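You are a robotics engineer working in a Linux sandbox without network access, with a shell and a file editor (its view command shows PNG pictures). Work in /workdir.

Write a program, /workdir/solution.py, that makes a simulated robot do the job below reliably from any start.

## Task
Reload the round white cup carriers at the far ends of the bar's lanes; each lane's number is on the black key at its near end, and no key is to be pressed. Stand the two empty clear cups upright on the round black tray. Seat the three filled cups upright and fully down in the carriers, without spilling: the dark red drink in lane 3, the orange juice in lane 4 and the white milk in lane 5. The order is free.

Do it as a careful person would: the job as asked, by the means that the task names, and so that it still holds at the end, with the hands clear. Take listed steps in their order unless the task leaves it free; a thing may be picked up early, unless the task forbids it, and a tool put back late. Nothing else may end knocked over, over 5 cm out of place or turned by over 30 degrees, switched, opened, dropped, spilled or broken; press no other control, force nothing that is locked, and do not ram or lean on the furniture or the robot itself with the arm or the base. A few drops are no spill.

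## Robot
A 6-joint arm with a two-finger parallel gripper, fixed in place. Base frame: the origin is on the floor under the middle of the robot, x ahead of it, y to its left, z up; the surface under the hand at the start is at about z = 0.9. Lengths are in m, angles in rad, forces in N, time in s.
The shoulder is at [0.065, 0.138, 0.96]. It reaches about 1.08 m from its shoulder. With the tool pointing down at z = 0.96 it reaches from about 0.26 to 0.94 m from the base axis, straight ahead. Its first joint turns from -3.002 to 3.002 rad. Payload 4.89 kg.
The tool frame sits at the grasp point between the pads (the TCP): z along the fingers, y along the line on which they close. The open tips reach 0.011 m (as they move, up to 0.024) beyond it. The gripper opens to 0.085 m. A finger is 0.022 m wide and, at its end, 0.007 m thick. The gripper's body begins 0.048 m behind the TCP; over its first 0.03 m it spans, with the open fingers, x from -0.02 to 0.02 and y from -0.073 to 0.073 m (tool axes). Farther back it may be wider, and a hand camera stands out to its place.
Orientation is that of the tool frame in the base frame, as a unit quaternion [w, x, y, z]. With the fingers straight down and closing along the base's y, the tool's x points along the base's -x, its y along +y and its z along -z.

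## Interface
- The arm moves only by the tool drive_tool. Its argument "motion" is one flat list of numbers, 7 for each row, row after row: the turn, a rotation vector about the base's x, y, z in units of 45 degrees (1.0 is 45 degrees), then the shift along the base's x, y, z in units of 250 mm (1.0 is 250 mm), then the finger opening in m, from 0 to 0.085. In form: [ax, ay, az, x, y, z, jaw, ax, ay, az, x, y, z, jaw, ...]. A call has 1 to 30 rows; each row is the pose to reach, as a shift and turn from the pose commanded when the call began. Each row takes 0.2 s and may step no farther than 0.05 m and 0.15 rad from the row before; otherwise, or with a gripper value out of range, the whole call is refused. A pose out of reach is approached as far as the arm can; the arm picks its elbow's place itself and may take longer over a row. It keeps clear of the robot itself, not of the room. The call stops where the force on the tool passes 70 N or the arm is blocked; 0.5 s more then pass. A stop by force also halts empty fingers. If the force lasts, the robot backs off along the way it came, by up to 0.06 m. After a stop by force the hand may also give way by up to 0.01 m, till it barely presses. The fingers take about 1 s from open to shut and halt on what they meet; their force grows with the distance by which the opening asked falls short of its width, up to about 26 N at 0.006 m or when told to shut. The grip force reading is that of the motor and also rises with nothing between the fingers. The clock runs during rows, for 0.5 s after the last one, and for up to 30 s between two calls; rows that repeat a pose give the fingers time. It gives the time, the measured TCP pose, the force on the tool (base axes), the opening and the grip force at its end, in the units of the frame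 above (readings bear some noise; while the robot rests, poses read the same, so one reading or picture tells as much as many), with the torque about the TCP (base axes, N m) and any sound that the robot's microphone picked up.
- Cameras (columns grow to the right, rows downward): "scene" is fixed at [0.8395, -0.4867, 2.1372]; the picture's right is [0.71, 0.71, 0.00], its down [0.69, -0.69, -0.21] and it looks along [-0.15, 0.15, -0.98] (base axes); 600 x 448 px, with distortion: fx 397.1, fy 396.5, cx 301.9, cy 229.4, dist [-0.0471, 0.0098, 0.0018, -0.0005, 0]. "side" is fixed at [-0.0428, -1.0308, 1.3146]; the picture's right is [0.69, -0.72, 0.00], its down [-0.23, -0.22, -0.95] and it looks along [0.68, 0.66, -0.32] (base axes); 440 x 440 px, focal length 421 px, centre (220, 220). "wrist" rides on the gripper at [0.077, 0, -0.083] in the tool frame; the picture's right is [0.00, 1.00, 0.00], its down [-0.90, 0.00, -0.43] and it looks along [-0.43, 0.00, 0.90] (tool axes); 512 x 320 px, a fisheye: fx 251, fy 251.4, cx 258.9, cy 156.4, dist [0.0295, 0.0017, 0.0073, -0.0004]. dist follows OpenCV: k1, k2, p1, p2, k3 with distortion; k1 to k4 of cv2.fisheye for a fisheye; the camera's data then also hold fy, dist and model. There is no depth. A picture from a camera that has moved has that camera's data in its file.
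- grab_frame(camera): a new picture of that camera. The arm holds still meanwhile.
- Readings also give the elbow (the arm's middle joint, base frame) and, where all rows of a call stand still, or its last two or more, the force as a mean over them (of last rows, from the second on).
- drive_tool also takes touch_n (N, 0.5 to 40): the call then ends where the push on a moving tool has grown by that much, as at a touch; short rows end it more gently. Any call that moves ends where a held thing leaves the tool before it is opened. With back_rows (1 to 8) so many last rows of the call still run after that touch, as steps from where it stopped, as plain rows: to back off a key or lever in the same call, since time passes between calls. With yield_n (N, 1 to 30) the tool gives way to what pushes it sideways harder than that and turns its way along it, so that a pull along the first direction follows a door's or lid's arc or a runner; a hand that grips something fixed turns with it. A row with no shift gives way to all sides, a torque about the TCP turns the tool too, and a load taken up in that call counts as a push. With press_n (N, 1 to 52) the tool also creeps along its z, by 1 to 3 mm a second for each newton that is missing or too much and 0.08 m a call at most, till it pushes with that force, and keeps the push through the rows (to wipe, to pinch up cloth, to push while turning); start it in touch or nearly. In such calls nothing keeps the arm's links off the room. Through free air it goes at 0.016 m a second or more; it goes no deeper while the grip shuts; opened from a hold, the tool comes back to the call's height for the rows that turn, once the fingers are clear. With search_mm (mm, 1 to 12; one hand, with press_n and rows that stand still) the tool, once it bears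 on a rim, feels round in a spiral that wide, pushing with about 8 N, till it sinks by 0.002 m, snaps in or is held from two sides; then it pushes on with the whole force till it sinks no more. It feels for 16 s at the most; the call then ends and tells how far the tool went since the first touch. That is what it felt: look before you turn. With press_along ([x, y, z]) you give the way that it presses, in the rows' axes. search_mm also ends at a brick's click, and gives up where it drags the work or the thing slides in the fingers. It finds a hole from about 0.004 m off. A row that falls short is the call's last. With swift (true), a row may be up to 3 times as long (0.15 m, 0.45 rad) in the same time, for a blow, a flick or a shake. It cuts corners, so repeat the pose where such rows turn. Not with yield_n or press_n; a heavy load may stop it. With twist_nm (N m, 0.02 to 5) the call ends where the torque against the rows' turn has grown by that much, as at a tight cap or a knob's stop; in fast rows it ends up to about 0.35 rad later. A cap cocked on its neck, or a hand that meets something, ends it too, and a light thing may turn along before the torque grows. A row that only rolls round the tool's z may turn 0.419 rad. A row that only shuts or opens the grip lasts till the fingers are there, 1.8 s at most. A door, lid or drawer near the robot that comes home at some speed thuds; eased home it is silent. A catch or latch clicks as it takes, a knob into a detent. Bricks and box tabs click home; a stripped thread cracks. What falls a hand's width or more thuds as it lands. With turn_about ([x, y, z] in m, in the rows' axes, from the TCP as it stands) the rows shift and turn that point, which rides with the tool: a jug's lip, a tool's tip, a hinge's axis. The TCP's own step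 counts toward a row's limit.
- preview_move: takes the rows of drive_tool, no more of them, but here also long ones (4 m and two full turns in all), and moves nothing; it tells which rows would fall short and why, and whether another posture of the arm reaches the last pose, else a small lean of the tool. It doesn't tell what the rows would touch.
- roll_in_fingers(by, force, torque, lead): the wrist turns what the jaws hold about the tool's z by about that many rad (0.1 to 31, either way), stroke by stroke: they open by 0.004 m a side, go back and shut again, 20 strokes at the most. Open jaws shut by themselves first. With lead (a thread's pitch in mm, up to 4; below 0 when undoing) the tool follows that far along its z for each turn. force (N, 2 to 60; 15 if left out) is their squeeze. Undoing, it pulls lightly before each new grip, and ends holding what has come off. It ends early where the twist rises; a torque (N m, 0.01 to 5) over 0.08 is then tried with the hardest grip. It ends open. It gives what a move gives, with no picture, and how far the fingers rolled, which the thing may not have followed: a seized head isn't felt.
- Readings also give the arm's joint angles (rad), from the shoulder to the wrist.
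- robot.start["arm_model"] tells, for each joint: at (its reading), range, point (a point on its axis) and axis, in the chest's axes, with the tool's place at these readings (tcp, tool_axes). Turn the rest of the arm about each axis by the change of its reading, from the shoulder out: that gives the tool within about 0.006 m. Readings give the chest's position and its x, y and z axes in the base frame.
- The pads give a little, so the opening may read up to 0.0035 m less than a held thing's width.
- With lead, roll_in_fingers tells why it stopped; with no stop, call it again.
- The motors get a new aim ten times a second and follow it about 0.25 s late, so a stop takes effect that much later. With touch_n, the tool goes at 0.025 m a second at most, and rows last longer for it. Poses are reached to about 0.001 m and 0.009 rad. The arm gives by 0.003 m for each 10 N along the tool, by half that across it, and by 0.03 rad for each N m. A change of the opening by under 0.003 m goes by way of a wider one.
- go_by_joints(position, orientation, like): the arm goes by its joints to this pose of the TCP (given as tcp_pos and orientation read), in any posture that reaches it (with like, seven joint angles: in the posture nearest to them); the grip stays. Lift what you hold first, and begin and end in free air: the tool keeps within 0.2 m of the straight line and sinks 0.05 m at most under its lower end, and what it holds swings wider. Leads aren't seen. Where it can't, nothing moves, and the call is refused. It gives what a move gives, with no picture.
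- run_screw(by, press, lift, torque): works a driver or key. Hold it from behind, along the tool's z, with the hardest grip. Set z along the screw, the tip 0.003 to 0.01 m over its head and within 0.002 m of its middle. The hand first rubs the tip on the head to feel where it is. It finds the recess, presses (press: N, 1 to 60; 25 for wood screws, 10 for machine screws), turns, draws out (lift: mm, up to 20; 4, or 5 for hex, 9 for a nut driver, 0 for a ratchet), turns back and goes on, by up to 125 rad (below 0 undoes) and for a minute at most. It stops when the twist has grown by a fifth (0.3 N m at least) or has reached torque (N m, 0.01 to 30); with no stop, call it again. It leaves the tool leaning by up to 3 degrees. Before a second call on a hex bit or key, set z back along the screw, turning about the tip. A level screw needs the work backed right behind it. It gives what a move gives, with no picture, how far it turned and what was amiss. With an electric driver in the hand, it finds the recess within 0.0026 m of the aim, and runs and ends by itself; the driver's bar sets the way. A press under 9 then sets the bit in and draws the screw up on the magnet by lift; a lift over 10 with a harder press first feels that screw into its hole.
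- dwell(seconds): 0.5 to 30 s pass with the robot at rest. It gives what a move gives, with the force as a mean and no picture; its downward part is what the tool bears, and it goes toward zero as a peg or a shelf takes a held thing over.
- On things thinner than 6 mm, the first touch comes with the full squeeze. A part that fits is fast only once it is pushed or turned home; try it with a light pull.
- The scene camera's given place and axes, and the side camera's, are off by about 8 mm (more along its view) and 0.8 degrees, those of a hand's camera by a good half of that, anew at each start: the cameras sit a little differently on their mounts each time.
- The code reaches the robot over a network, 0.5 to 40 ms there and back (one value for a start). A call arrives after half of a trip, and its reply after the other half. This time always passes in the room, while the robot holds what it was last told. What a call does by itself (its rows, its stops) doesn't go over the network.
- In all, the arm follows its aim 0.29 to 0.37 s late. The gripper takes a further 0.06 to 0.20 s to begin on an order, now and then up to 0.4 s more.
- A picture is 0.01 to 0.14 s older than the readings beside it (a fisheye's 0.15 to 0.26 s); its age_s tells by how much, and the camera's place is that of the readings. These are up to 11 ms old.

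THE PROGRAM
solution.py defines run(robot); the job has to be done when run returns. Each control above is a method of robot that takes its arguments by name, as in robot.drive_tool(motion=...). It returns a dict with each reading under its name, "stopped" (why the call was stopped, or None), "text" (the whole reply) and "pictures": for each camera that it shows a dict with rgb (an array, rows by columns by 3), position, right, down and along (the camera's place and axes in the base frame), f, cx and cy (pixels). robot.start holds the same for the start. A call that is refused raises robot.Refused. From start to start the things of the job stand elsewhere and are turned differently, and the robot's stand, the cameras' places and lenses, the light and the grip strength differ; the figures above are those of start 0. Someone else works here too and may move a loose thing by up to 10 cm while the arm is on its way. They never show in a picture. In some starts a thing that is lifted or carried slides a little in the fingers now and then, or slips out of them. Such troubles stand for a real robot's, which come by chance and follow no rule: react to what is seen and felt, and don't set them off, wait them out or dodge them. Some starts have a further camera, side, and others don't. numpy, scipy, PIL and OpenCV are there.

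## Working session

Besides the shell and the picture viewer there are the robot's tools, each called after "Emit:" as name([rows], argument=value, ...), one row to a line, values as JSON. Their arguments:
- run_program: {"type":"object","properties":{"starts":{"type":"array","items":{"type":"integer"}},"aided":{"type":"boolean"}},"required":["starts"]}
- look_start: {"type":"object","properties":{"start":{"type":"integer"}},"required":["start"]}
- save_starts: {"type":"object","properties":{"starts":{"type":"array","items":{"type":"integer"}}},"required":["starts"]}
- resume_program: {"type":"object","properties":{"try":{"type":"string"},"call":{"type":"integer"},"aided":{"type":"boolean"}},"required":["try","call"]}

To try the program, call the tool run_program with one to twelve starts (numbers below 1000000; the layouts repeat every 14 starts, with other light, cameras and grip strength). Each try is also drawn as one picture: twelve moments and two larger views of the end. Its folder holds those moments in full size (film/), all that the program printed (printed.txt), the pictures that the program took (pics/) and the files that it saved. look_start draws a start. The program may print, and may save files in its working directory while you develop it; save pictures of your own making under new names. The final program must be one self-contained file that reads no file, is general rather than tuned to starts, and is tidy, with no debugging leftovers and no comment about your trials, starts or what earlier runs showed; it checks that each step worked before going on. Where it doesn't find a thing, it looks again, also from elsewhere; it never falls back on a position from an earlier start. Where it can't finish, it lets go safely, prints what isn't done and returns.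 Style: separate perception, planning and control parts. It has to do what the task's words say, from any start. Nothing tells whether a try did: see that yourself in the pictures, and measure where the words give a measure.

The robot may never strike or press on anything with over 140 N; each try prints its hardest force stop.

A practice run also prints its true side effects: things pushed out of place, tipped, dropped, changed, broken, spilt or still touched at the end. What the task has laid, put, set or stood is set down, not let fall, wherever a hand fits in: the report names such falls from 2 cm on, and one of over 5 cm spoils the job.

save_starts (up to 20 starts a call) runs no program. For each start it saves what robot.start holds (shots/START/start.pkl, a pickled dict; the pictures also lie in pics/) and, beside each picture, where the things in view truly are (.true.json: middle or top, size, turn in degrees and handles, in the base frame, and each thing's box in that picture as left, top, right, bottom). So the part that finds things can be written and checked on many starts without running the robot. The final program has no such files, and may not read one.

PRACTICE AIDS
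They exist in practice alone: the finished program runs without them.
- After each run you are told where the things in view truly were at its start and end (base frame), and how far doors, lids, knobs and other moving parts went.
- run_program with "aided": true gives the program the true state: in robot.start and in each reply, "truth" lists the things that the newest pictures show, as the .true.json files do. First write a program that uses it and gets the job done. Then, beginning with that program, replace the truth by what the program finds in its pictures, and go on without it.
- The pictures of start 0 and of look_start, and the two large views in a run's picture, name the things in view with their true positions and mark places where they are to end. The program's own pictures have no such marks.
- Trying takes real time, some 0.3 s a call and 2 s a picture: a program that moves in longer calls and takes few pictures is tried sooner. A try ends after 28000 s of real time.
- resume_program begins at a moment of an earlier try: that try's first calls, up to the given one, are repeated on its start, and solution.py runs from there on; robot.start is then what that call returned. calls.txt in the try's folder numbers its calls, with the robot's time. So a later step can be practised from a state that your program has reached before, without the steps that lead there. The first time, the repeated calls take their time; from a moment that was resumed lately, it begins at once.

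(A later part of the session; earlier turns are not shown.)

```bash
cd /workdir && ls . src dev runs && wc -l src/* && cat src/a_base.py src/e_plan.py
```

```text
.:
__pycache__
dev
pics
runs
shots
solution.py
src
start0
view

dev:
aided1.py
ba.py
build.sh
cam.py
cases.pkl
core.py
data.py
exp1.py
fing.py
hand.pkl
head1.py
kin.py
lib.py
mkexp.py
mkset.py
mounts.pkl
mounts2.pkl
obs.pkl
polar.py
sheet.py
survey_exp.py
t1.py
t10.py
t11.py
t12.py
t13.py
t14.py
t15.py
t16.py
t17.py
t18.py
t19.py
t2.py
t20.py
t21.py
t22.py
t23.py
t24.py
t25.py
t26.py
t27.py
t28.py
t29.py
t3.py
t30.py
t31.py
t32.py
t33.py
t34.py
t35.py
t36.py
t4.py
t5.py
t6.py
t7.py
t8.py
t9.py
tail.py

runs:
002_start0
003_start3
003_start7
003_start9
004_start3
004_start7
005_start1
005_start10
005_start11
005_start4
005_start5
005_start8
006_start4
006_start8
007_start4
008_start4
009_start4
010_start0
010_start1
010_start2
010_start3
010_start4
010_start5
010_start6
011_start0
011_start8
012_start0
012_start8
013_start0
013_start4
013_start8
014_start0
014_start11
014_start3
014_start4
014_start8
014_start9
015_start0
015_start11
015_start3
015_start4
015_start8
015_start9

src:
a_base.py
b_view.py
c_things.py
e_plan.py
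f_hand.py
g_job.py
   75 src/a_base.py
  218 src/b_view.py
  343 src/c_things.py
  283 src/e_plan.py
  120 src/f_hand.py
  396 src/g_job.py
 1435 total
"""Reload the bar's cup carriers: empty cups go on the tray, each drink into its lane.

Parts: geometry, perception (pictures to things), planning (reach, clearance, places),
control (the hand's moves) and the job that ties them together.
"""
import itertools
from contextlib import suppress
from dataclasses import dataclass, field, replace
from functools import cached_property

import cv2
import numpy as np
from scipy.optimize import least_squares
from scipy.spatial.transform import Rotation

rad = np.radians
UP = np.array([0.0, 0.0, 1.0])

LANE_OF = {"red drink": 3, "orange juice": 4, "milk": 5}
COUNTER_Z = 0.9


# ------------------------------------------------------------------ geometry

def unit(v):
    return v / (np.linalg.norm(v, axis=-1, keepdims=True) + 1e-12)


def heading(angle):
    return np.stack([np.cos(angle), np.sin(angle), np.zeros_like(angle)], -1)


def gap(a, b):
    """Level distance between points."""
    return np.linalg.norm(a[..., :2] - b[..., :2], axis=-1)


def at_height(p, z):
    return np.array([p[0], p[1], z])


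def spokes(axis, count):
    """Unit vectors that go round an axis (or round each of several)."""
    first = unit(np.cross(axis, [0.31, 0.62, 0.45]))
    second = np.cross(axis, first)
    turn = np.arange(count)[:, None] * 2 * np.pi / count
    return first[..., None, :] * np.cos(turn) + second[..., None, :] * np.sin(turn)


@dataclass(frozen=True, eq=False)
class Pose:
    """A tool pose. Pointing down, the camera's side faces the azimuth; tilt swings the
    fingers toward the azimuth and lean swings them across it."""
    p: np.ndarray
    azimuth: float
    tilt: float
    lean: float = 0.0

    @cached_property
    def axes(self):
        turn = Rotation.from_euler("ZXY", [self.azimuth, self.lean, -self.tilt])
        return turn.as_matrix() * [1, -1, -1]

    def shifted(self, shift):
        return replace(self, p=self.p + shift)

    def backed(self, distance):
        return self.shifted(-distance * self.axes[:, 2])

    @staticmethod
    def from_reading(reading):
        w, x, y, z = reading["orientation"]
        axes = Rotation.from_quat([x, y, z, w]).as_matrix() * [1, -1, -1]
        azimuth, lean, pitch = Rotation.from_matrix(axes).as_euler("ZXY")
        return Pose(np.array(reading["tcp_pos"], float), azimuth, -pitch, lean)


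# ------------------------------------------------------------------ planning

GRIP_HEIGHT = 0.058  # of the TCP over a held cup's foot
CARRY_Z = COUNTER_Z + 0.165  # a held cup's foot clears the rims of standing cups
FAR_LOOK, NEAR_LOOK = 0.15, 0.07  # how far the tool stands back from a grasp to look
AMPLE, TIGHT, SCANT = 0.015, 0.008, 0.002  # clearances
GRIP_TILTS = rad([42, 44, 40, 46, 38, 48, 50, 52, 54, 56])
SIDES = rad([12, 6, 20, 0, 30, -10, 40, -20, 50, 60, 70])  # of the tool's azimuth from the bearing

# Ways to take a lying cup: the tool's azimuth from the cup's mouth, its tilt and its lean.
# From the mouth's side the cup can be stood up; taken otherwise it can only be turned round.
LEANS = (0, 12, -12, 24, -24)
RIGHTING_WAYS = rad([(0, tilt, lean) for tilt in (-34, -40, -27, -20) for lean in LEANS])
TURNING_WAYS = rad([(turn, tilt, lean) for tilt in (0, 12, -12, 24, -24, 38, -38) for lean in LEANS for turn in (0, 180)])

# Balls round the open gripper and the camera: tool x, y, z and radius.
HAND_BALLS = np.array(
    [[0, 0, z, 0.042] for z in (-0.11, -0.15, -0.2, -0.26)]
    + [[0, y, -0.066, 0.022] for y in (-0.052, -0.026, 0, 0.026, 0.052)]
    + [[0, s * y, z, r] for s in (-1, 1) for y, z, r in ((0.056, -0.04, 0.017), (0.048, -0.018, 0.012), (0.046, 0.002, 0.011))]
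    + [[0.077, 0, -0.095, 0.025], [0.045, 0, -0.11, 0.025]])


class Arm:
    """The arm's reach and body in closed form, from the lengths in the start's arm model."""

    def __init__(self, start):
        model, axes = start["arm_model"], np.array(start["chest axes"])
        joints = np.array(model["point"]) @ axes + start["chest position"]
        tcp = np.array(model["tcp"]) @ axes + start["chest position"]
        ways = np.array(model["axis"]) @ axes
        self.root = joints[0]
        self.upper = np.linalg.norm(np.cross(joints[3] - joints[1], ways[1]))
        self.fore = np.linalg.norm(np.cross(joints[4] - joints[3], ways[1]))
        self.hand = (tcp - joints[5]) @ ways[6]
        self.link = abs((tcp - joints[5]) @ ways[5])
        self.offset = (tcp - self.hand * ways[6] - self.root) @ ways[1]
        self.roll_limit = model["range"][6][1] - 0.04

    def bearing(self, point):
        return np.arctan2(point[1] - self.root[1], point[0] - self.root[0])

    def swing(self, pose):
        """The first joint's angle."""
        wrist = pose.p - self.hand * pose.axes[:, 2]
        return self.bearing(wrist) - np.arcsin(min(self.offset / gap(wrist, self.root), 1))

    def unwound(self, pose):
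        """The pose with its azimuth in the one turn that the last joint covers."""
        swing = self.swing(pose)
        return replace(pose, azimuth=swing + (pose.azimuth - swing) % (2 * np.pi))

    def body(self, pose, spare):
        """Balls (x, y, z, radius) round arm and hand, or None where the pose is not within
        reach with so much to spare."""
        x, _, z = pose.axes.T
        wrist, across = pose.p - self.hand * z, heading(self.swing(pose) + np.pi / 2)
        outward = np.cross(z, across)
        knuckle = wrist - self.link * unit(outward)
        line = knuckle - self.offset * across - self.root
        span = np.linalg.norm(line)
        if (not 0.25 < span < self.upper + self.fore - spare or gap(wrist, self.root) < 0.29
                or np.linalg.norm(outward) < 0.25 or np.arccos(np.clip(-x @ unit(outward), -1, 1)) > self.roll_limit):
            return None
        along = (span ** 2 + self.upper ** 2 - self.fore ** 2) / (2 * span)
        elbow = self.root + along * unit(line) + np.sqrt(self.upper ** 2 - along ** 2) * np.cross(unit(line), across)
        shoulder = self.root + self.offset * across
        limbs = [(0.6 * shoulder + 0.4 * (elbow + self.offset * across), elbow + self.offset * across, 0.055),
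                 (elbow + self.offset * across, elbow, 0.06), (elbow, self.root + line, 0.045),
                 (self.root + line, knuckle, 0.045), (knuckle - 0.022 * unit(outward), wrist, 0.045)]
        balls = [np.c_[np.linspace(a, b, 7), np.full(7, radius)] for a, b, radius in limbs]
        return np.vstack([*balls, np.c_[pose.p + HAND_BALLS[:, :3] @ pose.axes.T, HAND_BALLS[:, 3]]])

    def raised(self, pose, z):
        """The pose at that height at least, drawn in toward the base till it is in easy reach."""
        pose = replace(pose, p=at_height(pose.p, max(pose.p[2], z)))
        drawn = (pose.shifted(-step * heading(self.bearing(pose.p))) for step in np.arange(0, 0.3, 0.01))
        return next((p for p in drawn if self.body(p, 0.012) is not None), pose)


@dataclass
class World:
    """What is known of the bar and the things on it."""
    forward: np.ndarray = None  # along the lanes, away from the robot
    edge: np.ndarray = None  # a point of the counter's near edge
    seats: dict = field(default_factory=dict)  # by lane number
    tray: np.ndarray = None
    cups: dict = field(default_factory=dict)  # by name

    def on_tray(self, cup):
        return gap(cup.foot, self.tray) < TRAY_RIM.radius - 0.035

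    def grounded(self, cup):
        """The cup as it would stand: in the carrier, on the tray or on the counter."""
        if cup.lean > rad(3):
            return cup
        seat = next((seat for seat in self.seats.values() if gap(cup.foot, seat) < 0.005), None)
        ground = TRAY_Z if self.on_tray(cup) else COUNTER_Z
        return replace(cup, foot=at_height(cup.foot, ground) if seat is None else seat, axis=UP)

    def stands(self, cup, spot):
        """Whether a cup that is still held bears on the ground at this spot, so that it will
        settle upright there."""
        down = cup.foot[2] - WALL_RADIUS * np.sin(cup.lean) < spot[2] + 0.004
        if any(gap(spot, seat) < 0.005 for seat in self.seats.values()):
            return down and cup.lean < rad(10) and gap(cup.foot, spot) < 0.005
        return down and cup.lean < rad(16)

    def in_place(self, cup):
        if cup.drink:
            return gap(cup.point(CUP_RIM.height), self.seats[LANE_OF[cup.drink]]) < 0.006 and cup.lean < rad(6)
        return self.on_tray(cup) and cup.lean < rad(10)

    def posts(self, without=None):
        """Upright posts (x, y, top, radius) that stand for the cups and the tray's rim."""
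        posts = [[*cup.point(height)[:2], COUNTER_Z + 0.086, 0.041] for name, cup in self.cups.items()
                 if name != without for height in (0.02, 0.075)]
        if self.tray is not None:
            posts += [[*p[:2], COUNTER_Z + 0.024, 0.005] for p in self.tray + 0.171 * spokes(UP, 72)]
        return np.reshape(posts, (-1, 4))


def grasp_pose(cup, azimuth, tilt):
    """The pose in which the pads pinch an upright cup just under its step."""
    return Pose(cup.point(GRIP_HEIGHT) - 0.003 * heading(azimuth), azimuth, tilt)


class Planner:
    """Chooses tool poses that are in reach and keep the arm clear of what the world holds."""

    def __init__(self, arm, world):
        self.arm, self.world = arm, world

    def room(self, poses, posts, spare=0.012):
        """The least clearance in these poses; -1 where one lacks the spare reach or would
        swing the shoulder into the counter."""
        least = 1.0
        for pose in poses:
            balls = self.arm.body(pose, spare)
            shoulder_end = self.arm.root + 0.208 * heading(self.arm.swing(pose) + np.pi / 2)
            if balls is None or self.world.edge is not None and (shoulder_end - self.world.edge) @ self.world.forward > 0:
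                return -1.0
            beside = (gap(balls[:, None], posts) - posts[:, 3]).clip(0)
            above = (balls[:, None, 2] - posts[:, 2]).clip(0)
            least = min(least, (balls[:, 2] - balls[:, 3]).min() - TRAY_Z,
                        (np.hypot(beside, above) - balls[:, 3:]).min(initial=1.0))
        return least

    @staticmethod
    def choose(options, enough=AMPLE):
        """From (room, option) pairs in order of liking, the first with enough room, else the roomiest."""
        best = (-1.0, None)
        for room, option in options:
            if room >= enough:
                return enough, option
            if room > best[0] + 0.001:
                best = (room, option)
        return best

    def azimuths(self, point):
        return self.arm.bearing(point) + SIDES

    def look(self, point, back):
        """A pose from which to look at a cup's place on the counter."""
        cup, posts = Cup(at_height(point, COUNTER_Z)), self.world.posts()
        poses = (grasp_pose(cup, azimuth, tilt).backed(back + more) for more in (0, 0.05, 0.1, 0.2)
                 for tilt in rad([42, 50, 30, 56, 15, 0]) for azimuth in self.azimuths(point))
        return self.choose((self.room([pose], posts), pose) for pose in poses)[1]

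    def key_look(self, key):
        """A pose from which to read a key, which then shows between the fingers."""
        bearing, posts = self.arm.bearing(key), self.world.posts()
        poses = (Pose(at_height(key + out * heading(bearing), COUNTER_Z + 0.11), bearing + side, tilt)
                 for out in (0, 0.04, 0.08) for tilt in rad([0, 20, 40]) for side in SIDES)
        return self.choose((self.room([pose], posts), pose) for pose in poses)[1]

    def grasp(self, name, foot, tilt):
        """The room and the pose for the hand at this tilt round the named cup, standing there."""
        posts = self.world.posts(name)
        poses = (grasp_pose(Cup(foot), azimuth, tilt) for azimuth in self.azimuths(foot))
        return self.choose((self.room([pose, pose.backed(0.035), pose.shifted(0.03 * UP)], posts), pose) for pose in poses)

    def transfer(self, name, goal):
        """The room and the grasp for taking the named cup to a goal, which takes the same tilt."""
        def option(tilt):
            room, pose = self.grasp(name, self.world.cups[name].foot, tilt)
            return min(room, self.grasp(name, goal, tilt)[0]), pose

        return self.choose(option(tilt) for tilt in GRIP_TILTS)

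    def placing(self, name, held, pose, goal):
        """The room and the tool pose that stand the cup, as it is held in this pose, on the
        goal: upright, or as nearly so as the arm's reach allows."""
        posts = self.world.posts(name)
        x, y, z = held.axis @ pose.axes

        def option(azimuth, tilt):
            turned = Pose(pose.p, azimuth, tilt, -np.arcsin(y))
            down = turned.shifted(goal - held.carried(pose, turned).foot)
            return self.room([down, down.backed(0.035), down.shifted(0.02 * UP)], posts, 0.005), down

        for error in rad([0, 2, -2, 4, -4, 6, -6, 9, -9]):
            room, down = self.choose(option(azimuth, np.arctan2(x, -z) + error) for azimuth in self.azimuths(goal))
            if room > SCANT:
                return room, down
        return -1.0, None

    def lying_grasp(self, name, cup, ways):
        """The room and the pose for taking the named cup, lying thus, in one of these ways."""
        posts, mouthward = self.world.posts(name), np.arctan2(cup.axis[1], cup.axis[0])
        poses = (Pose(cup.point(GRIP_HEIGHT - 0.003), mouthward + turn, tilt, lean).backed(0.004) for turn, tilt, lean in ways)
        return self.choose(((self.room([pose, pose.backed(0.035), pose.backed(NEAR_LOOK), pose.shifted(0.03 * UP)], posts), pose)
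                            for pose in poses), TIGHT)

    def laying(self, name, held, pose):
        """The room and the tool pose that lay the cup, as it is held in this pose, on the
        tray so that it can then be stood up."""
        posts = self.world.posts(name)

        def option(spot, side):
            turn = self.arm.bearing(spot) + np.pi + side - np.arctan2(held.axis[1], held.axis[0])
            turned = replace(pose, azimuth=pose.azimuth + turn, lean=0.0)
            down = turned.shifted(spot + LYING_RADIUS * UP - held.carried(pose, turned).point(LYING_MIDDLE))
            room = self.room([down, down.backed(NEAR_LOOK), down.shifted(0.03 * UP)], posts)
            if room > SCANT:
                room = min(room, self.lying_grasp(name, held.carried(pose, down), RIGHTING_WAYS[:6])[0])
            return room, down

        spots = sorted(self.tray_spots(name), key=lambda spot: gap(spot, self.world.tray))
        return self.choose((option(spot, side) for side in rad([0, 30, -30, 60, -60, 90, -90]) for spot in spots), TIGHT)

    def fallen_grasp(self, name):
        """The room and the grasp for the named lying cup, and whether that grasp stands it up."""
        cup = self.world.cups[name]
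        room, pose = self.lying_grasp(name, cup, RIGHTING_WAYS)
        if room > SCANT and any(self.placing(name, cup, pose, spot)[0] > SCANT for spot in self.tray_spots(name)):
            return room, pose, True
        for way in TURNING_WAYS:
            room, pose = self.lying_grasp(name, cup, [way])
            if room > SCANT and self.laying(name, cup, pose)[0] > SCANT:
                return room, pose, False
        return -1.0, None, False

    def tray_spots(self, name):
        """Free places on the tray for the named cup. Those come first that let two cups
        stand side by side, a little on the robot's side of the middle."""
        tray, others = self.world.tray, [cup for key, cup in self.world.cups.items() if key != name]
        outward = heading(self.arm.bearing(tray))
        spots = [p for radius in (0.075, 0.1, 0.035) for p in tray + radius * spokes(UP, 16)]

        def apart(spot):
            return min([gap(spot, cup.point(height)) for cup in others for height in (0, 0.08)] + [0.135])

        def liking(spot):
            along, across = (spot - tray) @ outward, (spot - tray) @ np.cross(UP, outward)
            return 3 * apart(spot) - abs(along + 0.028) - abs(abs(across) - 0.07)

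        return sorted((spot for spot in spots if apart(spot) > 0.1), key=liking, reverse=True)

    def goal(self, name):
        """Where the named cup's foot is to stand, or None while that place is taken."""
        cups = self.world.cups
        if not cups[name].drink:
            return self.choose((self.grasp(name, spot, GRIP_TILTS[0])[0], spot) for spot in self.tray_spots(name))[1]
        seat = self.world.seats.get(LANE_OF[cups[name].drink])
        if seat is not None and all(gap(cup.point(LYING_MIDDLE), seat) > 0.085 for key, cup in cups.items() if key != name):
            return seat
        return None

    def next_cup(self, names):
        """The cup to move next, or None: its goal is free and the arm has room. Fallen cups
        go first, then those bound farthest, since they need the flattest grip."""
        def room(name):
            if self.world.cups[name].lying:
                return AMPLE if self.fallen_grasp(name)[0] > SCANT else -1.0
            return self.transfer(name, goals[name])[0]

        goals = {name: goal for name in names for goal in [self.goal(name)] if goal is not None}
        order = sorted(goals, key=lambda name: (self.world.cups[name].lying, gap(goals[name], self.arm.root)), reverse=True)
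        best, name = self.choose((room(name), name) for name in order)
        return name if best > SCANT else None
```

```bash
cd /workdir && cat src/f_hand.py src/g_job.py
```

```text
# ------------------------------------------------------------------ control

OPEN = 0.085
GRIP_STEP = 0.0032  # smaller changes of the opening go by way of a wider one
GRIP_FIRM, GRIP_WEAK, GRIP_NONE = 7.0, 4.5, 1.0  # N; the cups crack at about 20


class Trouble(Exception):
    """A step did not work out."""


class Dropped(Trouble):
    """The cup has left the fingers."""


class Hand:
    """Moves the tool and the fingers and takes the wrist camera's pictures."""

    def __init__(self, robot, arm):
        self.robot, self.arm = robot, arm
        self.reading = robot.start
        self.opening, self.holding = OPEN, False
        self.mount = np.zeros(4)

    @property
    def pose(self):
        return self.arm.unwound(Pose.from_reading(self.reading))

    @property
    def squeeze(self):
        return self.reading["grip_force"]

    @property
    def dent(self):
        """By what part of its width the fingers squeeze the held cup."""
        return max(CUP_WIDTH - self.reading["gripper_width"], 0) / (2 * CUP_RIM.radius)

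    def look(self):
        return View(self.robot.grab_frame(camera="wrist")["pictures"]["wrist"], self.pose, self.mount)

    def drive(self, poses, touch=None):
        """One call through these poses. Tells whether it ended early, at a touch of so many
        newtons or as a cup that is not yet held shifted between the fingers."""
        start = self.pose
        rows = [[*Rotation.from_matrix(pose.axes @ start.axes.T).as_rotvec() / rad(45),
                 *(pose.p - start.p) / 0.25, self.opening] for pose in poses + poses[-1:] * 2]
        options = {"touch_n": touch} if touch else {}
        self.reading = self.robot.drive_tool(motion=np.ravel(rows).tolist(), **options)
        stopped = self.reading["stopped"] or ""
        if self.holding and ("left the tool" in stopped or self.squeeze < GRIP_NONE):
            self.holding = False
            raise Dropped("a cup slipped out of the fingers")
        if stopped and "as much as was asked" not in stopped and "left the tool" not in stopped:
            raise Trouble(f"a move ended early: {stopped}")
        return bool(stopped)

    def move(self, goal, step=0.015, curved=False, touch=None):
        """Goes to the goal with a soft start and end, straight or round the base. Tells
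        whether it ended at a touch."""
        start, goal, root = self.pose, self.arm.unwound(goal), self.arm.root
        ends = np.array([[*pose.p, pose.azimuth, pose.tilt, pose.lean, self.arm.bearing(pose.p), gap(pose.p, root)]
                         for pose in (start, goal)])

        def between(part):
            x, y, z, azimuth, tilt, lean, bearing, radius = ends[0] + part * (ends[1] - ends[0])
            return Pose(at_height(root + radius * heading(bearing) if curved else (x, y), z), azimuth, tilt, lean)

        pace = max(np.linalg.norm(between(part + 0.1).p - between(part).p) for part in np.arange(10) / 10) * 10
        rows = max(pace / step, np.abs(ends[1] - ends[0])[3:6].sum() / 0.11, 1)
        legs = int(np.ceil(rows / (18 if self.holding else 25)))
        speeds = np.convolve(np.ones(int(np.ceil(rows / legs))), np.ones(3))
        for leg in range(legs):
            if self.drive([between((leg + part) / legs) for part in np.cumsum(speeds) / speeds.sum()], touch) and touch:
                return True
            if self.holding and self.squeeze < GRIP_WEAK:
                self.grip()
        if not touch and np.linalg.norm(self.pose.p - goal.p) > 0.015:
            raise Trouble("the arm fell short of a pose")
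        return False

    def travel(self, goal):
        """Goes to the goal over the tops of the cups. Wide turns of the tool are made
        pointing down, where every azimuth is in reach."""
        start, goal = self.pose, self.arm.unwound(goal)
        if start.p[2] < CARRY_Z - 0.01:
            self.move(self.arm.raised(start, CARRY_Z), 0.02)
        sides = [pose.azimuth - self.arm.bearing(pose.p) for pose in (start, goal)]
        if abs(sides[0] - sides[1]) > rad(100) or start.tilt * goal.tilt < -0.05:
            for pose in (start, goal):
                bearing, radius = self.arm.bearing(pose.p), np.clip(gap(pose.p, self.arm.root), 0.45, 0.75)
                middle = at_height(self.arm.root + radius * heading(bearing), max(CARRY_Z + 0.03, pose.p[2]))
                self.move(Pose(middle, pose.azimuth, 0.0), 0.04, curved=True)
        above = self.arm.raised(goal, CARRY_Z)
        self.move(above, 0.04, curved=True)
        if np.linalg.norm(above.p - goal.p) > 0.001:
            self.move(goal, 0.02)

    def set_opening(self, opening):
        self.opening = opening
        if self.drive([self.pose]):
            self.drive([self.pose])

    def grip(self):
        """Shuts step by step till the cup is held firmly but far from cracking."""
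        self.opening = min(self.opening, 0.0766)
        while self.squeeze < GRIP_FIRM and self.opening > 0.06:
            self.set_opening(self.opening - GRIP_STEP)
        self.holding = self.squeeze >= GRIP_NONE
        if not self.holding:
            raise Dropped("the fingers shut on nothing")

    def release(self):
        self.holding = False
        self.set_opening(OPEN)

    def lower(self, depth):
        """Lowers the held cup by that much at most. Tells whether it touched down."""
        return self.move(self.pose.shifted(-depth * UP), 0.002 if depth < 0.03 else 0.004, touch=2.5)


# ------------------------------------------------------------------ the job

# Tours of high views: the TCP's distance from the base, bearing in degrees, height over the
# counter and the tool's tilt in degrees. Each further tour is made only if things are missing.
TOURS = [
    [(0.42, 40, 0.3, 20), (0.72, 30, 0.27, 42), (0.72, 8, 0.27, 42), (0.72, -17, 0.27, 42),
     (0.72, -42, 0.27, 42), (0.42, -38, 0.3, 20), (0.42, 0, 0.3, 20)],
    [(0.4, 20, 0.22, 10), (0.55, 55, 0.22, 15), (0.82, 38, 0.2, 42), (0.85, 20, 0.2, 42), (0.85, -4, 0.2, 42),
     (0.85, -28, 0.2, 42), (0.78, -47, 0.25, 42), (0.58, -28, 0.25, 25), (0.4, -20, 0.22, 10)],
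]
EMPTIES = ("first empty cup", "second empty cup")
ALL_CUPS = (*EMPTIES, *LANE_OF)


class Job:
    def __init__(self, robot):
        self.arm, self.world = Arm(robot.start), World()
        self.hand, self.plan = Hand(robot, self.arm), Planner(self.arm, self.world)
        self.done = set()
        self.held = None  # the cup's name, the cup as last seen in the fingers and the pose then

    # -- finding things

    def view_of(self, point, back=FAR_LOOK):
        pose = self.plan.look(point, back)
        if pose is None:
            raise Trouble("a place can't be looked at")
        self.hand.travel(pose)
        return self.hand.look()

    def tour(self, stops):
        """Pictures from these high poses; they also tell how the camera sits on its mount."""
        views = []
        for radius, bearing, height, tilt in stops:
            place = at_height(self.arm.root + radius * heading(rad(bearing)), COUNTER_Z + height)
            self.hand.travel(Pose(place, rad(bearing), rad(tilt)))
            views.append(self.hand.look())
        self.hand.mount = find_mount([view.picture for view in views], views[-1].pose, self.hand.reading["gripper_width"])
        return [View(view.picture, view.pose, self.hand.mount) for view in views]

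    def survey(self):
        """Finds the tray, the carriers and the cups, as far as they are not known."""
        world, views, ahead = self.world, [], self.arm.root + [0.55, 0, 0]
        for stops in TOURS:
            if world.tray is not None and len(world.seats) == len(LANE_OF) and len(world.cups) == len(ALL_CUPS):
                return
            views += self.tour(stops)
            if world.tray is None:
                world.tray = find_tray(views, ahead, 1.0)
            looked = list(world.seats.values())
            if len(world.seats) < len(LANE_OF):
                for lane, key in self.read_keys(key_row(views, ahead, 0.8)).items():
                    if lane in LANE_OF.values() and lane not in world.seats:
                        self.find_carrier(lane, carrier_spots(views, key, world.forward))
            for spot in cup_spots(views, ahead, 0.95):
                known = [cup.foot for cup in world.cups.values()] + list(world.seats.values())
                on_counter = world.edge is None or (spot - world.edge) @ world.forward > 0.02
                if len(world.cups) < len(ALL_CUPS) and on_counter and all(gap(spot, p) > 0.07 for p in known):
                    self.note_cups(self.view_of(spot), spot, 0.1)
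            for seat in looked:
                if len(world.cups) < len(ALL_CUPS):
                    self.note_cups(self.view_of(seat, NEAR_LOOK - 0.02), seat, 0.03)
        if world.tray is None:
            raise Trouble("the tray was not found")

    def read_keys(self, row):
        """Lane number to key. Also finds the lanes' direction and the counter's edge."""
        if len(row) < 2:
            return {}
        across = np.linalg.svd(row - np.mean(row, 0))[2][0]
        forward = np.cross(across, UP) * np.sign(np.cross(across, UP) @ (row[0] - self.arm.root))
        readings = []
        for key in sorted(row, key=lambda key: gap(key, self.arm.root)):
            pose = self.plan.key_look(key)
            if pose is None or set(LANE_OF.values()) <= set(number_keys(readings, forward)):
                continue
            self.hand.travel(pose)
            view = self.hand.look()
            scores = digit_scores(view, key, forward)
            if max(scores.values()) > 0.72:
                readings.append((key, scores))
                if self.world.edge is None:
                    self.world.forward, self.world.edge = forward, counter_edge(view, key, forward)
        return number_keys(readings, forward)

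    def find_carrier(self, lane, spots):
        for spot in spots:
            view = self.view_of(spot, NEAR_LOOK)
            seat, score = fit_carrier(view, spot, 0.02)
            if score > 0.25:
                self.world.seats[lane] = seat
                self.note_cups(view, seat, 0.03)
                return

    def note_cups(self, view, around, reach):
        """Adds the cups that this view shows round a place and that are not yet known."""
        cups = self.world.cups
        for cup in upright_cups(view, around, reach, self.world.seats.values()):
            name = cup.drink or next((name for name in EMPTIES if name not in cups), None)
            if name and name not in cups and all(gap(cup.foot, other.foot) > 0.06 for other in cups.values()):
                cups[name] = cup

    def spot_again(self, name, view, reach, expected=True):
        """Updates the named cup, and others that have moved, from a view. Tells whether the
        cup shows there upright."""
        world, seen = self.world, False
        cups, last = world.cups, world.grounded(world.cups[name])
        for cup in upright_cups(view, last.foot, reach, world.seats.values(), [last] * expected):
            alike = [key for key in cups if cups[key].drink == cup.drink]
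            key = min(alike, key=lambda key: gap(cups[key].foot, cup.foot), default=None)
            if key and (key == name or 0.015 < gap(cups[key].foot, cup.foot) < reach) and not (seen and key == name):
                cups[key] = world.grounded(replace(cups[key], foot=cup.foot, axis=cup.axis))
                seen |= key == name
        return seen

    def search(self, name):
        """Looks for a cup that is not where it was, first there and then round about. One
        that is not found is forgotten, so that a new survey looks for it."""
        last = self.world.cups[name]
        outward = heading(self.arm.bearing(last.foot))
        aside = np.cross(UP, outward)
        for shift in (0 * UP, -0.1 * outward, 0.12 * aside, -0.12 * aside, 0.12 * outward, 0.26 * aside, -0.26 * aside):
            pose = self.plan.look(last.foot + shift, FAR_LOOK + 0.03)
            if pose is None:
                continue
            self.hand.travel(pose)
            view = self.hand.look()
            lying = None if last.drink else lying_cup(view, at_height(last.foot + shift, TRAY_Z), 0.17, self.world.tray)
            if lying and all(gap(lying.foot, cup.foot) > 0.03 for key, cup in self.world.cups.items() if key != name):
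                self.world.cups[name] = lying
                return
            if self.spot_again(name, view, 0.35, expected=False):
                return
        del self.world.cups[name]
        raise Trouble("it was not found again")

    def check_tray(self, view):
        """Follows the tray, and what stands on it, if it has been moved. Tells whether it has."""
        world = self.world
        tray = find_tray([view], world.tray, 0.16)
        if tray is None or gap(tray, world.tray) < 0.015:
            return False
        for name, cup in world.cups.items():
            if world.on_tray(cup):
                world.cups[name] = replace(cup, foot=cup.foot + tray - world.tray)
        world.tray = tray
        return True

    def check_goal(self, name):
        """Looks at where the named cup is to go, with the hand still free."""
        world, drink = self.world, self.world.cups[name].drink
        if not drink:
            self.check_tray(self.view_of(world.tray, FAR_LOOK + 0.05))
            return
        lane = LANE_OF[drink]
        view = self.view_of(world.seats[lane], NEAR_LOOK)
        seat, score = fit_carrier(view, world.seats[lane], 0.015)
        if score < 0.25 or fit_cup([view], Cup(seat), 0.004, 0.003)[1] > CUP_FAINT:
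            self.note_cups(view, seat, 0.03)
            raise Trouble(f"the carrier of lane {lane} is not seen to be free")
        world.seats[lane] = seat

    # -- handling cups

    def refit(self, cup, reach):
        """The cup as a new picture shows it, near where it was; None if it doesn't show there."""
        views = [self.hand.look()]
        seen, score = fit_lying(views, cup, reach / 2) if cup.lying else fit_cup(views, cup, reach, 0.004)
        if not cup.lying and cup.lean > rad(3):
            seen, score = fit_leaning(views, seen, [0])
        return seen if score > cup.least_score else None

    def close_in(self, name, grasp):
        """From the far look into the grasp, checking the cup on the way; then grips it.
        Tells whether the cup was where it should be."""
        hand, cup = self.hand, self.world.cups[name]
        hand.move(grasp.backed(NEAR_LOOK))
        seen = self.refit(cup, 0.009)
        if seen:
            self.world.cups[name] = seen = self.world.grounded(seen)
            grasp, cup = grasp.shifted(seen.point(GRIP_HEIGHT) - cup.point(GRIP_HEIGHT)), seen
            seen = None if hand.move(grasp, touch=4) else cup if cup.lying else self.refit(cup, 0.006)
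        if not seen:
            hand.move(grasp.backed(NEAR_LOOK + 0.02))
            return False
        grasp = grasp.shifted(seen.point(GRIP_HEIGHT) - cup.point(GRIP_HEIGHT))
        if np.linalg.norm(grasp.p - hand.pose.p) > 0.0015:
            hand.move(grasp)
        self.held = (name, seen, hand.pose)
        hand.grip()
        return True

    def pick_upright(self, name, goal):
        """Takes the named cup where it is now seen to stand. Tells whether it is held."""
        cups = self.world.cups
        for _ in range(3):
            room, grasp = self.plan.transfer(name, goal)
            if room < SCANT:
                raise Trouble("there is no room to take it")
            self.hand.travel(grasp.backed(FAR_LOOK))
            before = dict(cups)
            if not self.spot_again(name, self.hand.look(), 0.15):
                self.search(name)
                return False
            if all(gap(before[key].foot, cup.foot) < 0.015 for key, cup in cups.items()):
                return self.close_in(name, grasp_pose(cups[name], grasp.azimuth, grasp.tilt))
        return False

    def right_cup(self, name):
        """Stands the named fallen cup up on the tray, or else first lays it down more handily."""
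        hand, cups = self.hand, self.world.cups
        room, grasp, righting = self.plan.fallen_grasp(name)
        if room < SCANT:
            raise Trouble("it lies out of reach")
        before, hover = cups[name], self.arm.raised(grasp.backed(NEAR_LOOK + 0.04), COUNTER_Z)
        hand.travel(hover)
        cups[name], score = fit_lying([hand.look()], before, 0.009)
        shift = cups[name].point(GRIP_HEIGHT) - before.point(GRIP_HEIGHT)
        if score < CUP_CLEAR:
            self.search(name)
        elif np.linalg.norm(shift) < 0.01 and cups[name].axis @ before.axis > np.cos(0.1):
            if self.close_in(name, grasp.shifted(shift)):
                self.set_down() if righting else self.lay_down()

    def lay_down(self):
        """Lays the held cup on the tray so that it can be stood up from there."""
        hand, (name, cup, pose) = self.hand, self.held
        room, down = self.plan.laying(name, cup, pose)
        if room < SCANT:
            raise Trouble("there is no room to turn it round")
        hand.move(hand.pose.shifted(0.03 * UP), 0.01)
        hand.travel(down.shifted(0.03 * UP))
        hand.move(down.shifted(0.012 * UP))
        hand.lower(0.018)
        self.world.cups[name], self.held = cup.carried(pose, hand.pose), None
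        hand.release()
        hand.move(hand.pose.backed(NEAR_LOOK))
        self.search(name)

    def cup_in_hand(self):
        """Sees how the cup now sits in the fingers: it may have slid and pitched."""
        name, cup, pose = self.held
        view, cup, dent = self.hand.look(), cup.carried(pose, self.hand.pose), self.hand.dent
        best = CUP_CLEAR
        for reach in (0.006, 0.016):
            if best < 0.42:
                shifted, _ = fit_cup([view], cup, reach, reach + 0.002, dent)
                seen, score = fit_leaning([view], shifted, rad([-14, -7, 0, 7, 14]), dent=dent)
                if score > best:
                    best, self.held = score, (name, seen, view.pose)
        return view

    def placing(self, goal=None):
        """The goal, if none is given the held cup's best one, and the pose that stands it there."""
        name, cup, pose = self.held
        goals = [goal] if goal is not None else self.plan.tray_spots(name)
        room, best = self.plan.choose((room, (goal, down)) for goal in goals
                                      for room, down in [self.plan.placing(name, cup, pose, goal)])
        if room < SCANT:
            raise Trouble("there is no room to set it down")
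        return best

    def set_down(self, goal=None):
        """Carries the held cup to the goal or else the tray, stands it there and lets go."""
        hand = self.hand
        hand.move(hand.pose.shifted(0.02 * UP), 0.01)
        spot, down = self.placing(goal)
        if gap(down.p, hand.pose.p) > 0.03 or abs(down.tilt - hand.pose.tilt) > 0.25:
            hand.travel(self.arm.raised(down, CARRY_Z))
            view = self.cup_in_hand()
            if goal is None and self.check_tray(view):
                spot, down = self.placing()
                hand.travel(self.arm.raised(down, CARRY_Z))
        for _ in range(3):
            if self.touch_down(spot):
                self.let_go()
                return
            hand.move(hand.pose.shifted(0.015 * UP), 0.005)
        raise Trouble("it would not stand in its place")

    def touch_down(self, spot):
        """Steadies the held cup upright over the spot and lowers it till it touches. Tells
        whether it is then seen to stand there and not, say, on a carrier's lip."""
        hand = self.hand
        down = self.placing(spot)[1]
        for height in (0.035, 0.018, 0.018, 0.018):
            hand.move(self.arm.raised(down, down.p[2] + height))
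            self.cup_in_hand()
            down = self.placing(spot)[1]
            if height < 0.02 and abs(down.tilt - hand.pose.tilt) < rad(2) and gap(down.p, hand.pose.p) < 0.003:
                break
        hand.move(down.shifted(0.012 * UP))
        hand.lower(0.022)
        self.cup_in_hand()
        name, cup, pose = self.held
        return self.world.stands(cup.carried(pose, hand.pose), spot)

    def let_go(self):
        """Opens, backs off and notes how the cup stands."""
        hand, (name, cup, pose) = self.hand, self.held
        cup = cup.carried(pose, hand.pose)
        cup = self.world.cups[name] = replace(cup, foot=cup.point(GRIP_HEIGHT) - GRIP_HEIGHT * UP, axis=UP)
        hand.release()
        self.held, views = None, [hand.look()]
        for back in (NEAR_LOOK, FAR_LOOK - NEAR_LOOK):
            hand.move(hand.pose.backed(back))
            views.insert(0, hand.look())
        cup, _ = fit_cup(views, cup, 0.012, 0.008)
        seen, _ = fit_leaning(views[-1:], cup, [0])
        score = cup_score(views, seen)
        if score < CUP_CLEAR or not self.world.in_place(seen):
            seen, score = fit_leaning(views, cup, rad([-12, 0, 12, 24]), rad([-12, 0, 12]))
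        if score > CUP_CLEAR:
            self.world.cups[name] = seen if seen.lean > rad(6) else replace(seen, foot=seen.point(0.07) - 0.07 * UP, axis=UP)
            if self.world.in_place(seen):
                self.done.add(name)

    def put_back(self):
        """Frees the hand after a mishap; a held cup goes back to where it was taken from."""
        hand = self.hand
        if hand.holding:
            cup = self.world.cups[self.held[0]]
            with suppress(Trouble):
                self.lay_down() if cup.lying else self.set_down(cup.foot)
        with suppress(Trouble):
            if hand.holding:
                hand.lower(hand.pose.p[2] - COUNTER_Z - 0.03)
        with suppress(Trouble):
            hand.release()
            if hand.pose.p[2] < CARRY_Z - 0.04:
                hand.move(hand.pose.backed(NEAR_LOOK))

    def shift_cup(self, name):
        """One try at bringing the named cup to its place."""
        cup = self.world.cups[name]
        try:
            if cup.lying:
                self.right_cup(name)
                return
            if gap(cup.foot, self.plan.goal(name)) > 0.03:
                self.check_goal(name)
            goal = self.plan.goal(name)
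            if goal is not None and self.pick_upright(name, goal):
                self.set_down(goal if cup.drink else None)
        except Dropped as trouble:
            print(f"{name}: {trouble}")
            self.world.cups[name] = replace(cup, foot=at_height(self.hand.pose.p, COUNTER_Z), axis=UP)
            self.put_back()
            self.search(name)

    def make_room(self):
        """Has cups on the tray that crowd a fallen one stood elsewhere."""
        cups = self.world.cups
        for fallen in [cup for cup in cups.values() if cup.lying]:
            self.done -= {name for name in EMPTIES if name in cups and gap(cups[name].foot, fallen.point(GRIP_HEIGHT)) < 0.14}

    def review(self):
        """Looks once more at every placed cup; one that is no longer there is to be done again."""
        for name in sorted(self.done, key=lambda name: self.arm.bearing(self.world.cups[name].foot), reverse=True):
            cup = self.world.cups[name]
            view = self.view_of(cup.foot)
            if not cup.drink:
                self.check_tray(view)
            seen = self.spot_again(name, view, 0.15)
            if not seen or not self.world.in_place(self.world.cups[name]):
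                self.done.remove(name)

    def work(self):
        tries = dict.fromkeys(ALL_CUPS, 0)
        for _ in range(3):
            self.survey()
            while name := self.plan.next_cup([name for name in self.world.cups if name not in self.done and tries[name] < 10]):
                tries[name] += 1
                try:
                    self.shift_cup(name)
                except Trouble as trouble:
                    print(f"{name}: {trouble}")
                    tries[name] += 2
                    self.put_back()
            self.review()
            if len(self.done) == len(ALL_CUPS):
                return
            self.make_room()


def run(robot):
    job = Job(robot)
    try:
        job.work()
    except (Trouble, robot.Refused) as trouble:
        print(f"Stopped: {trouble}")
        job.put_back()
    left = [name for name in ALL_CUPS if name not in job.done]
    print("Not done: " + ", ".join(left) if left else "All cups are in place.")
```

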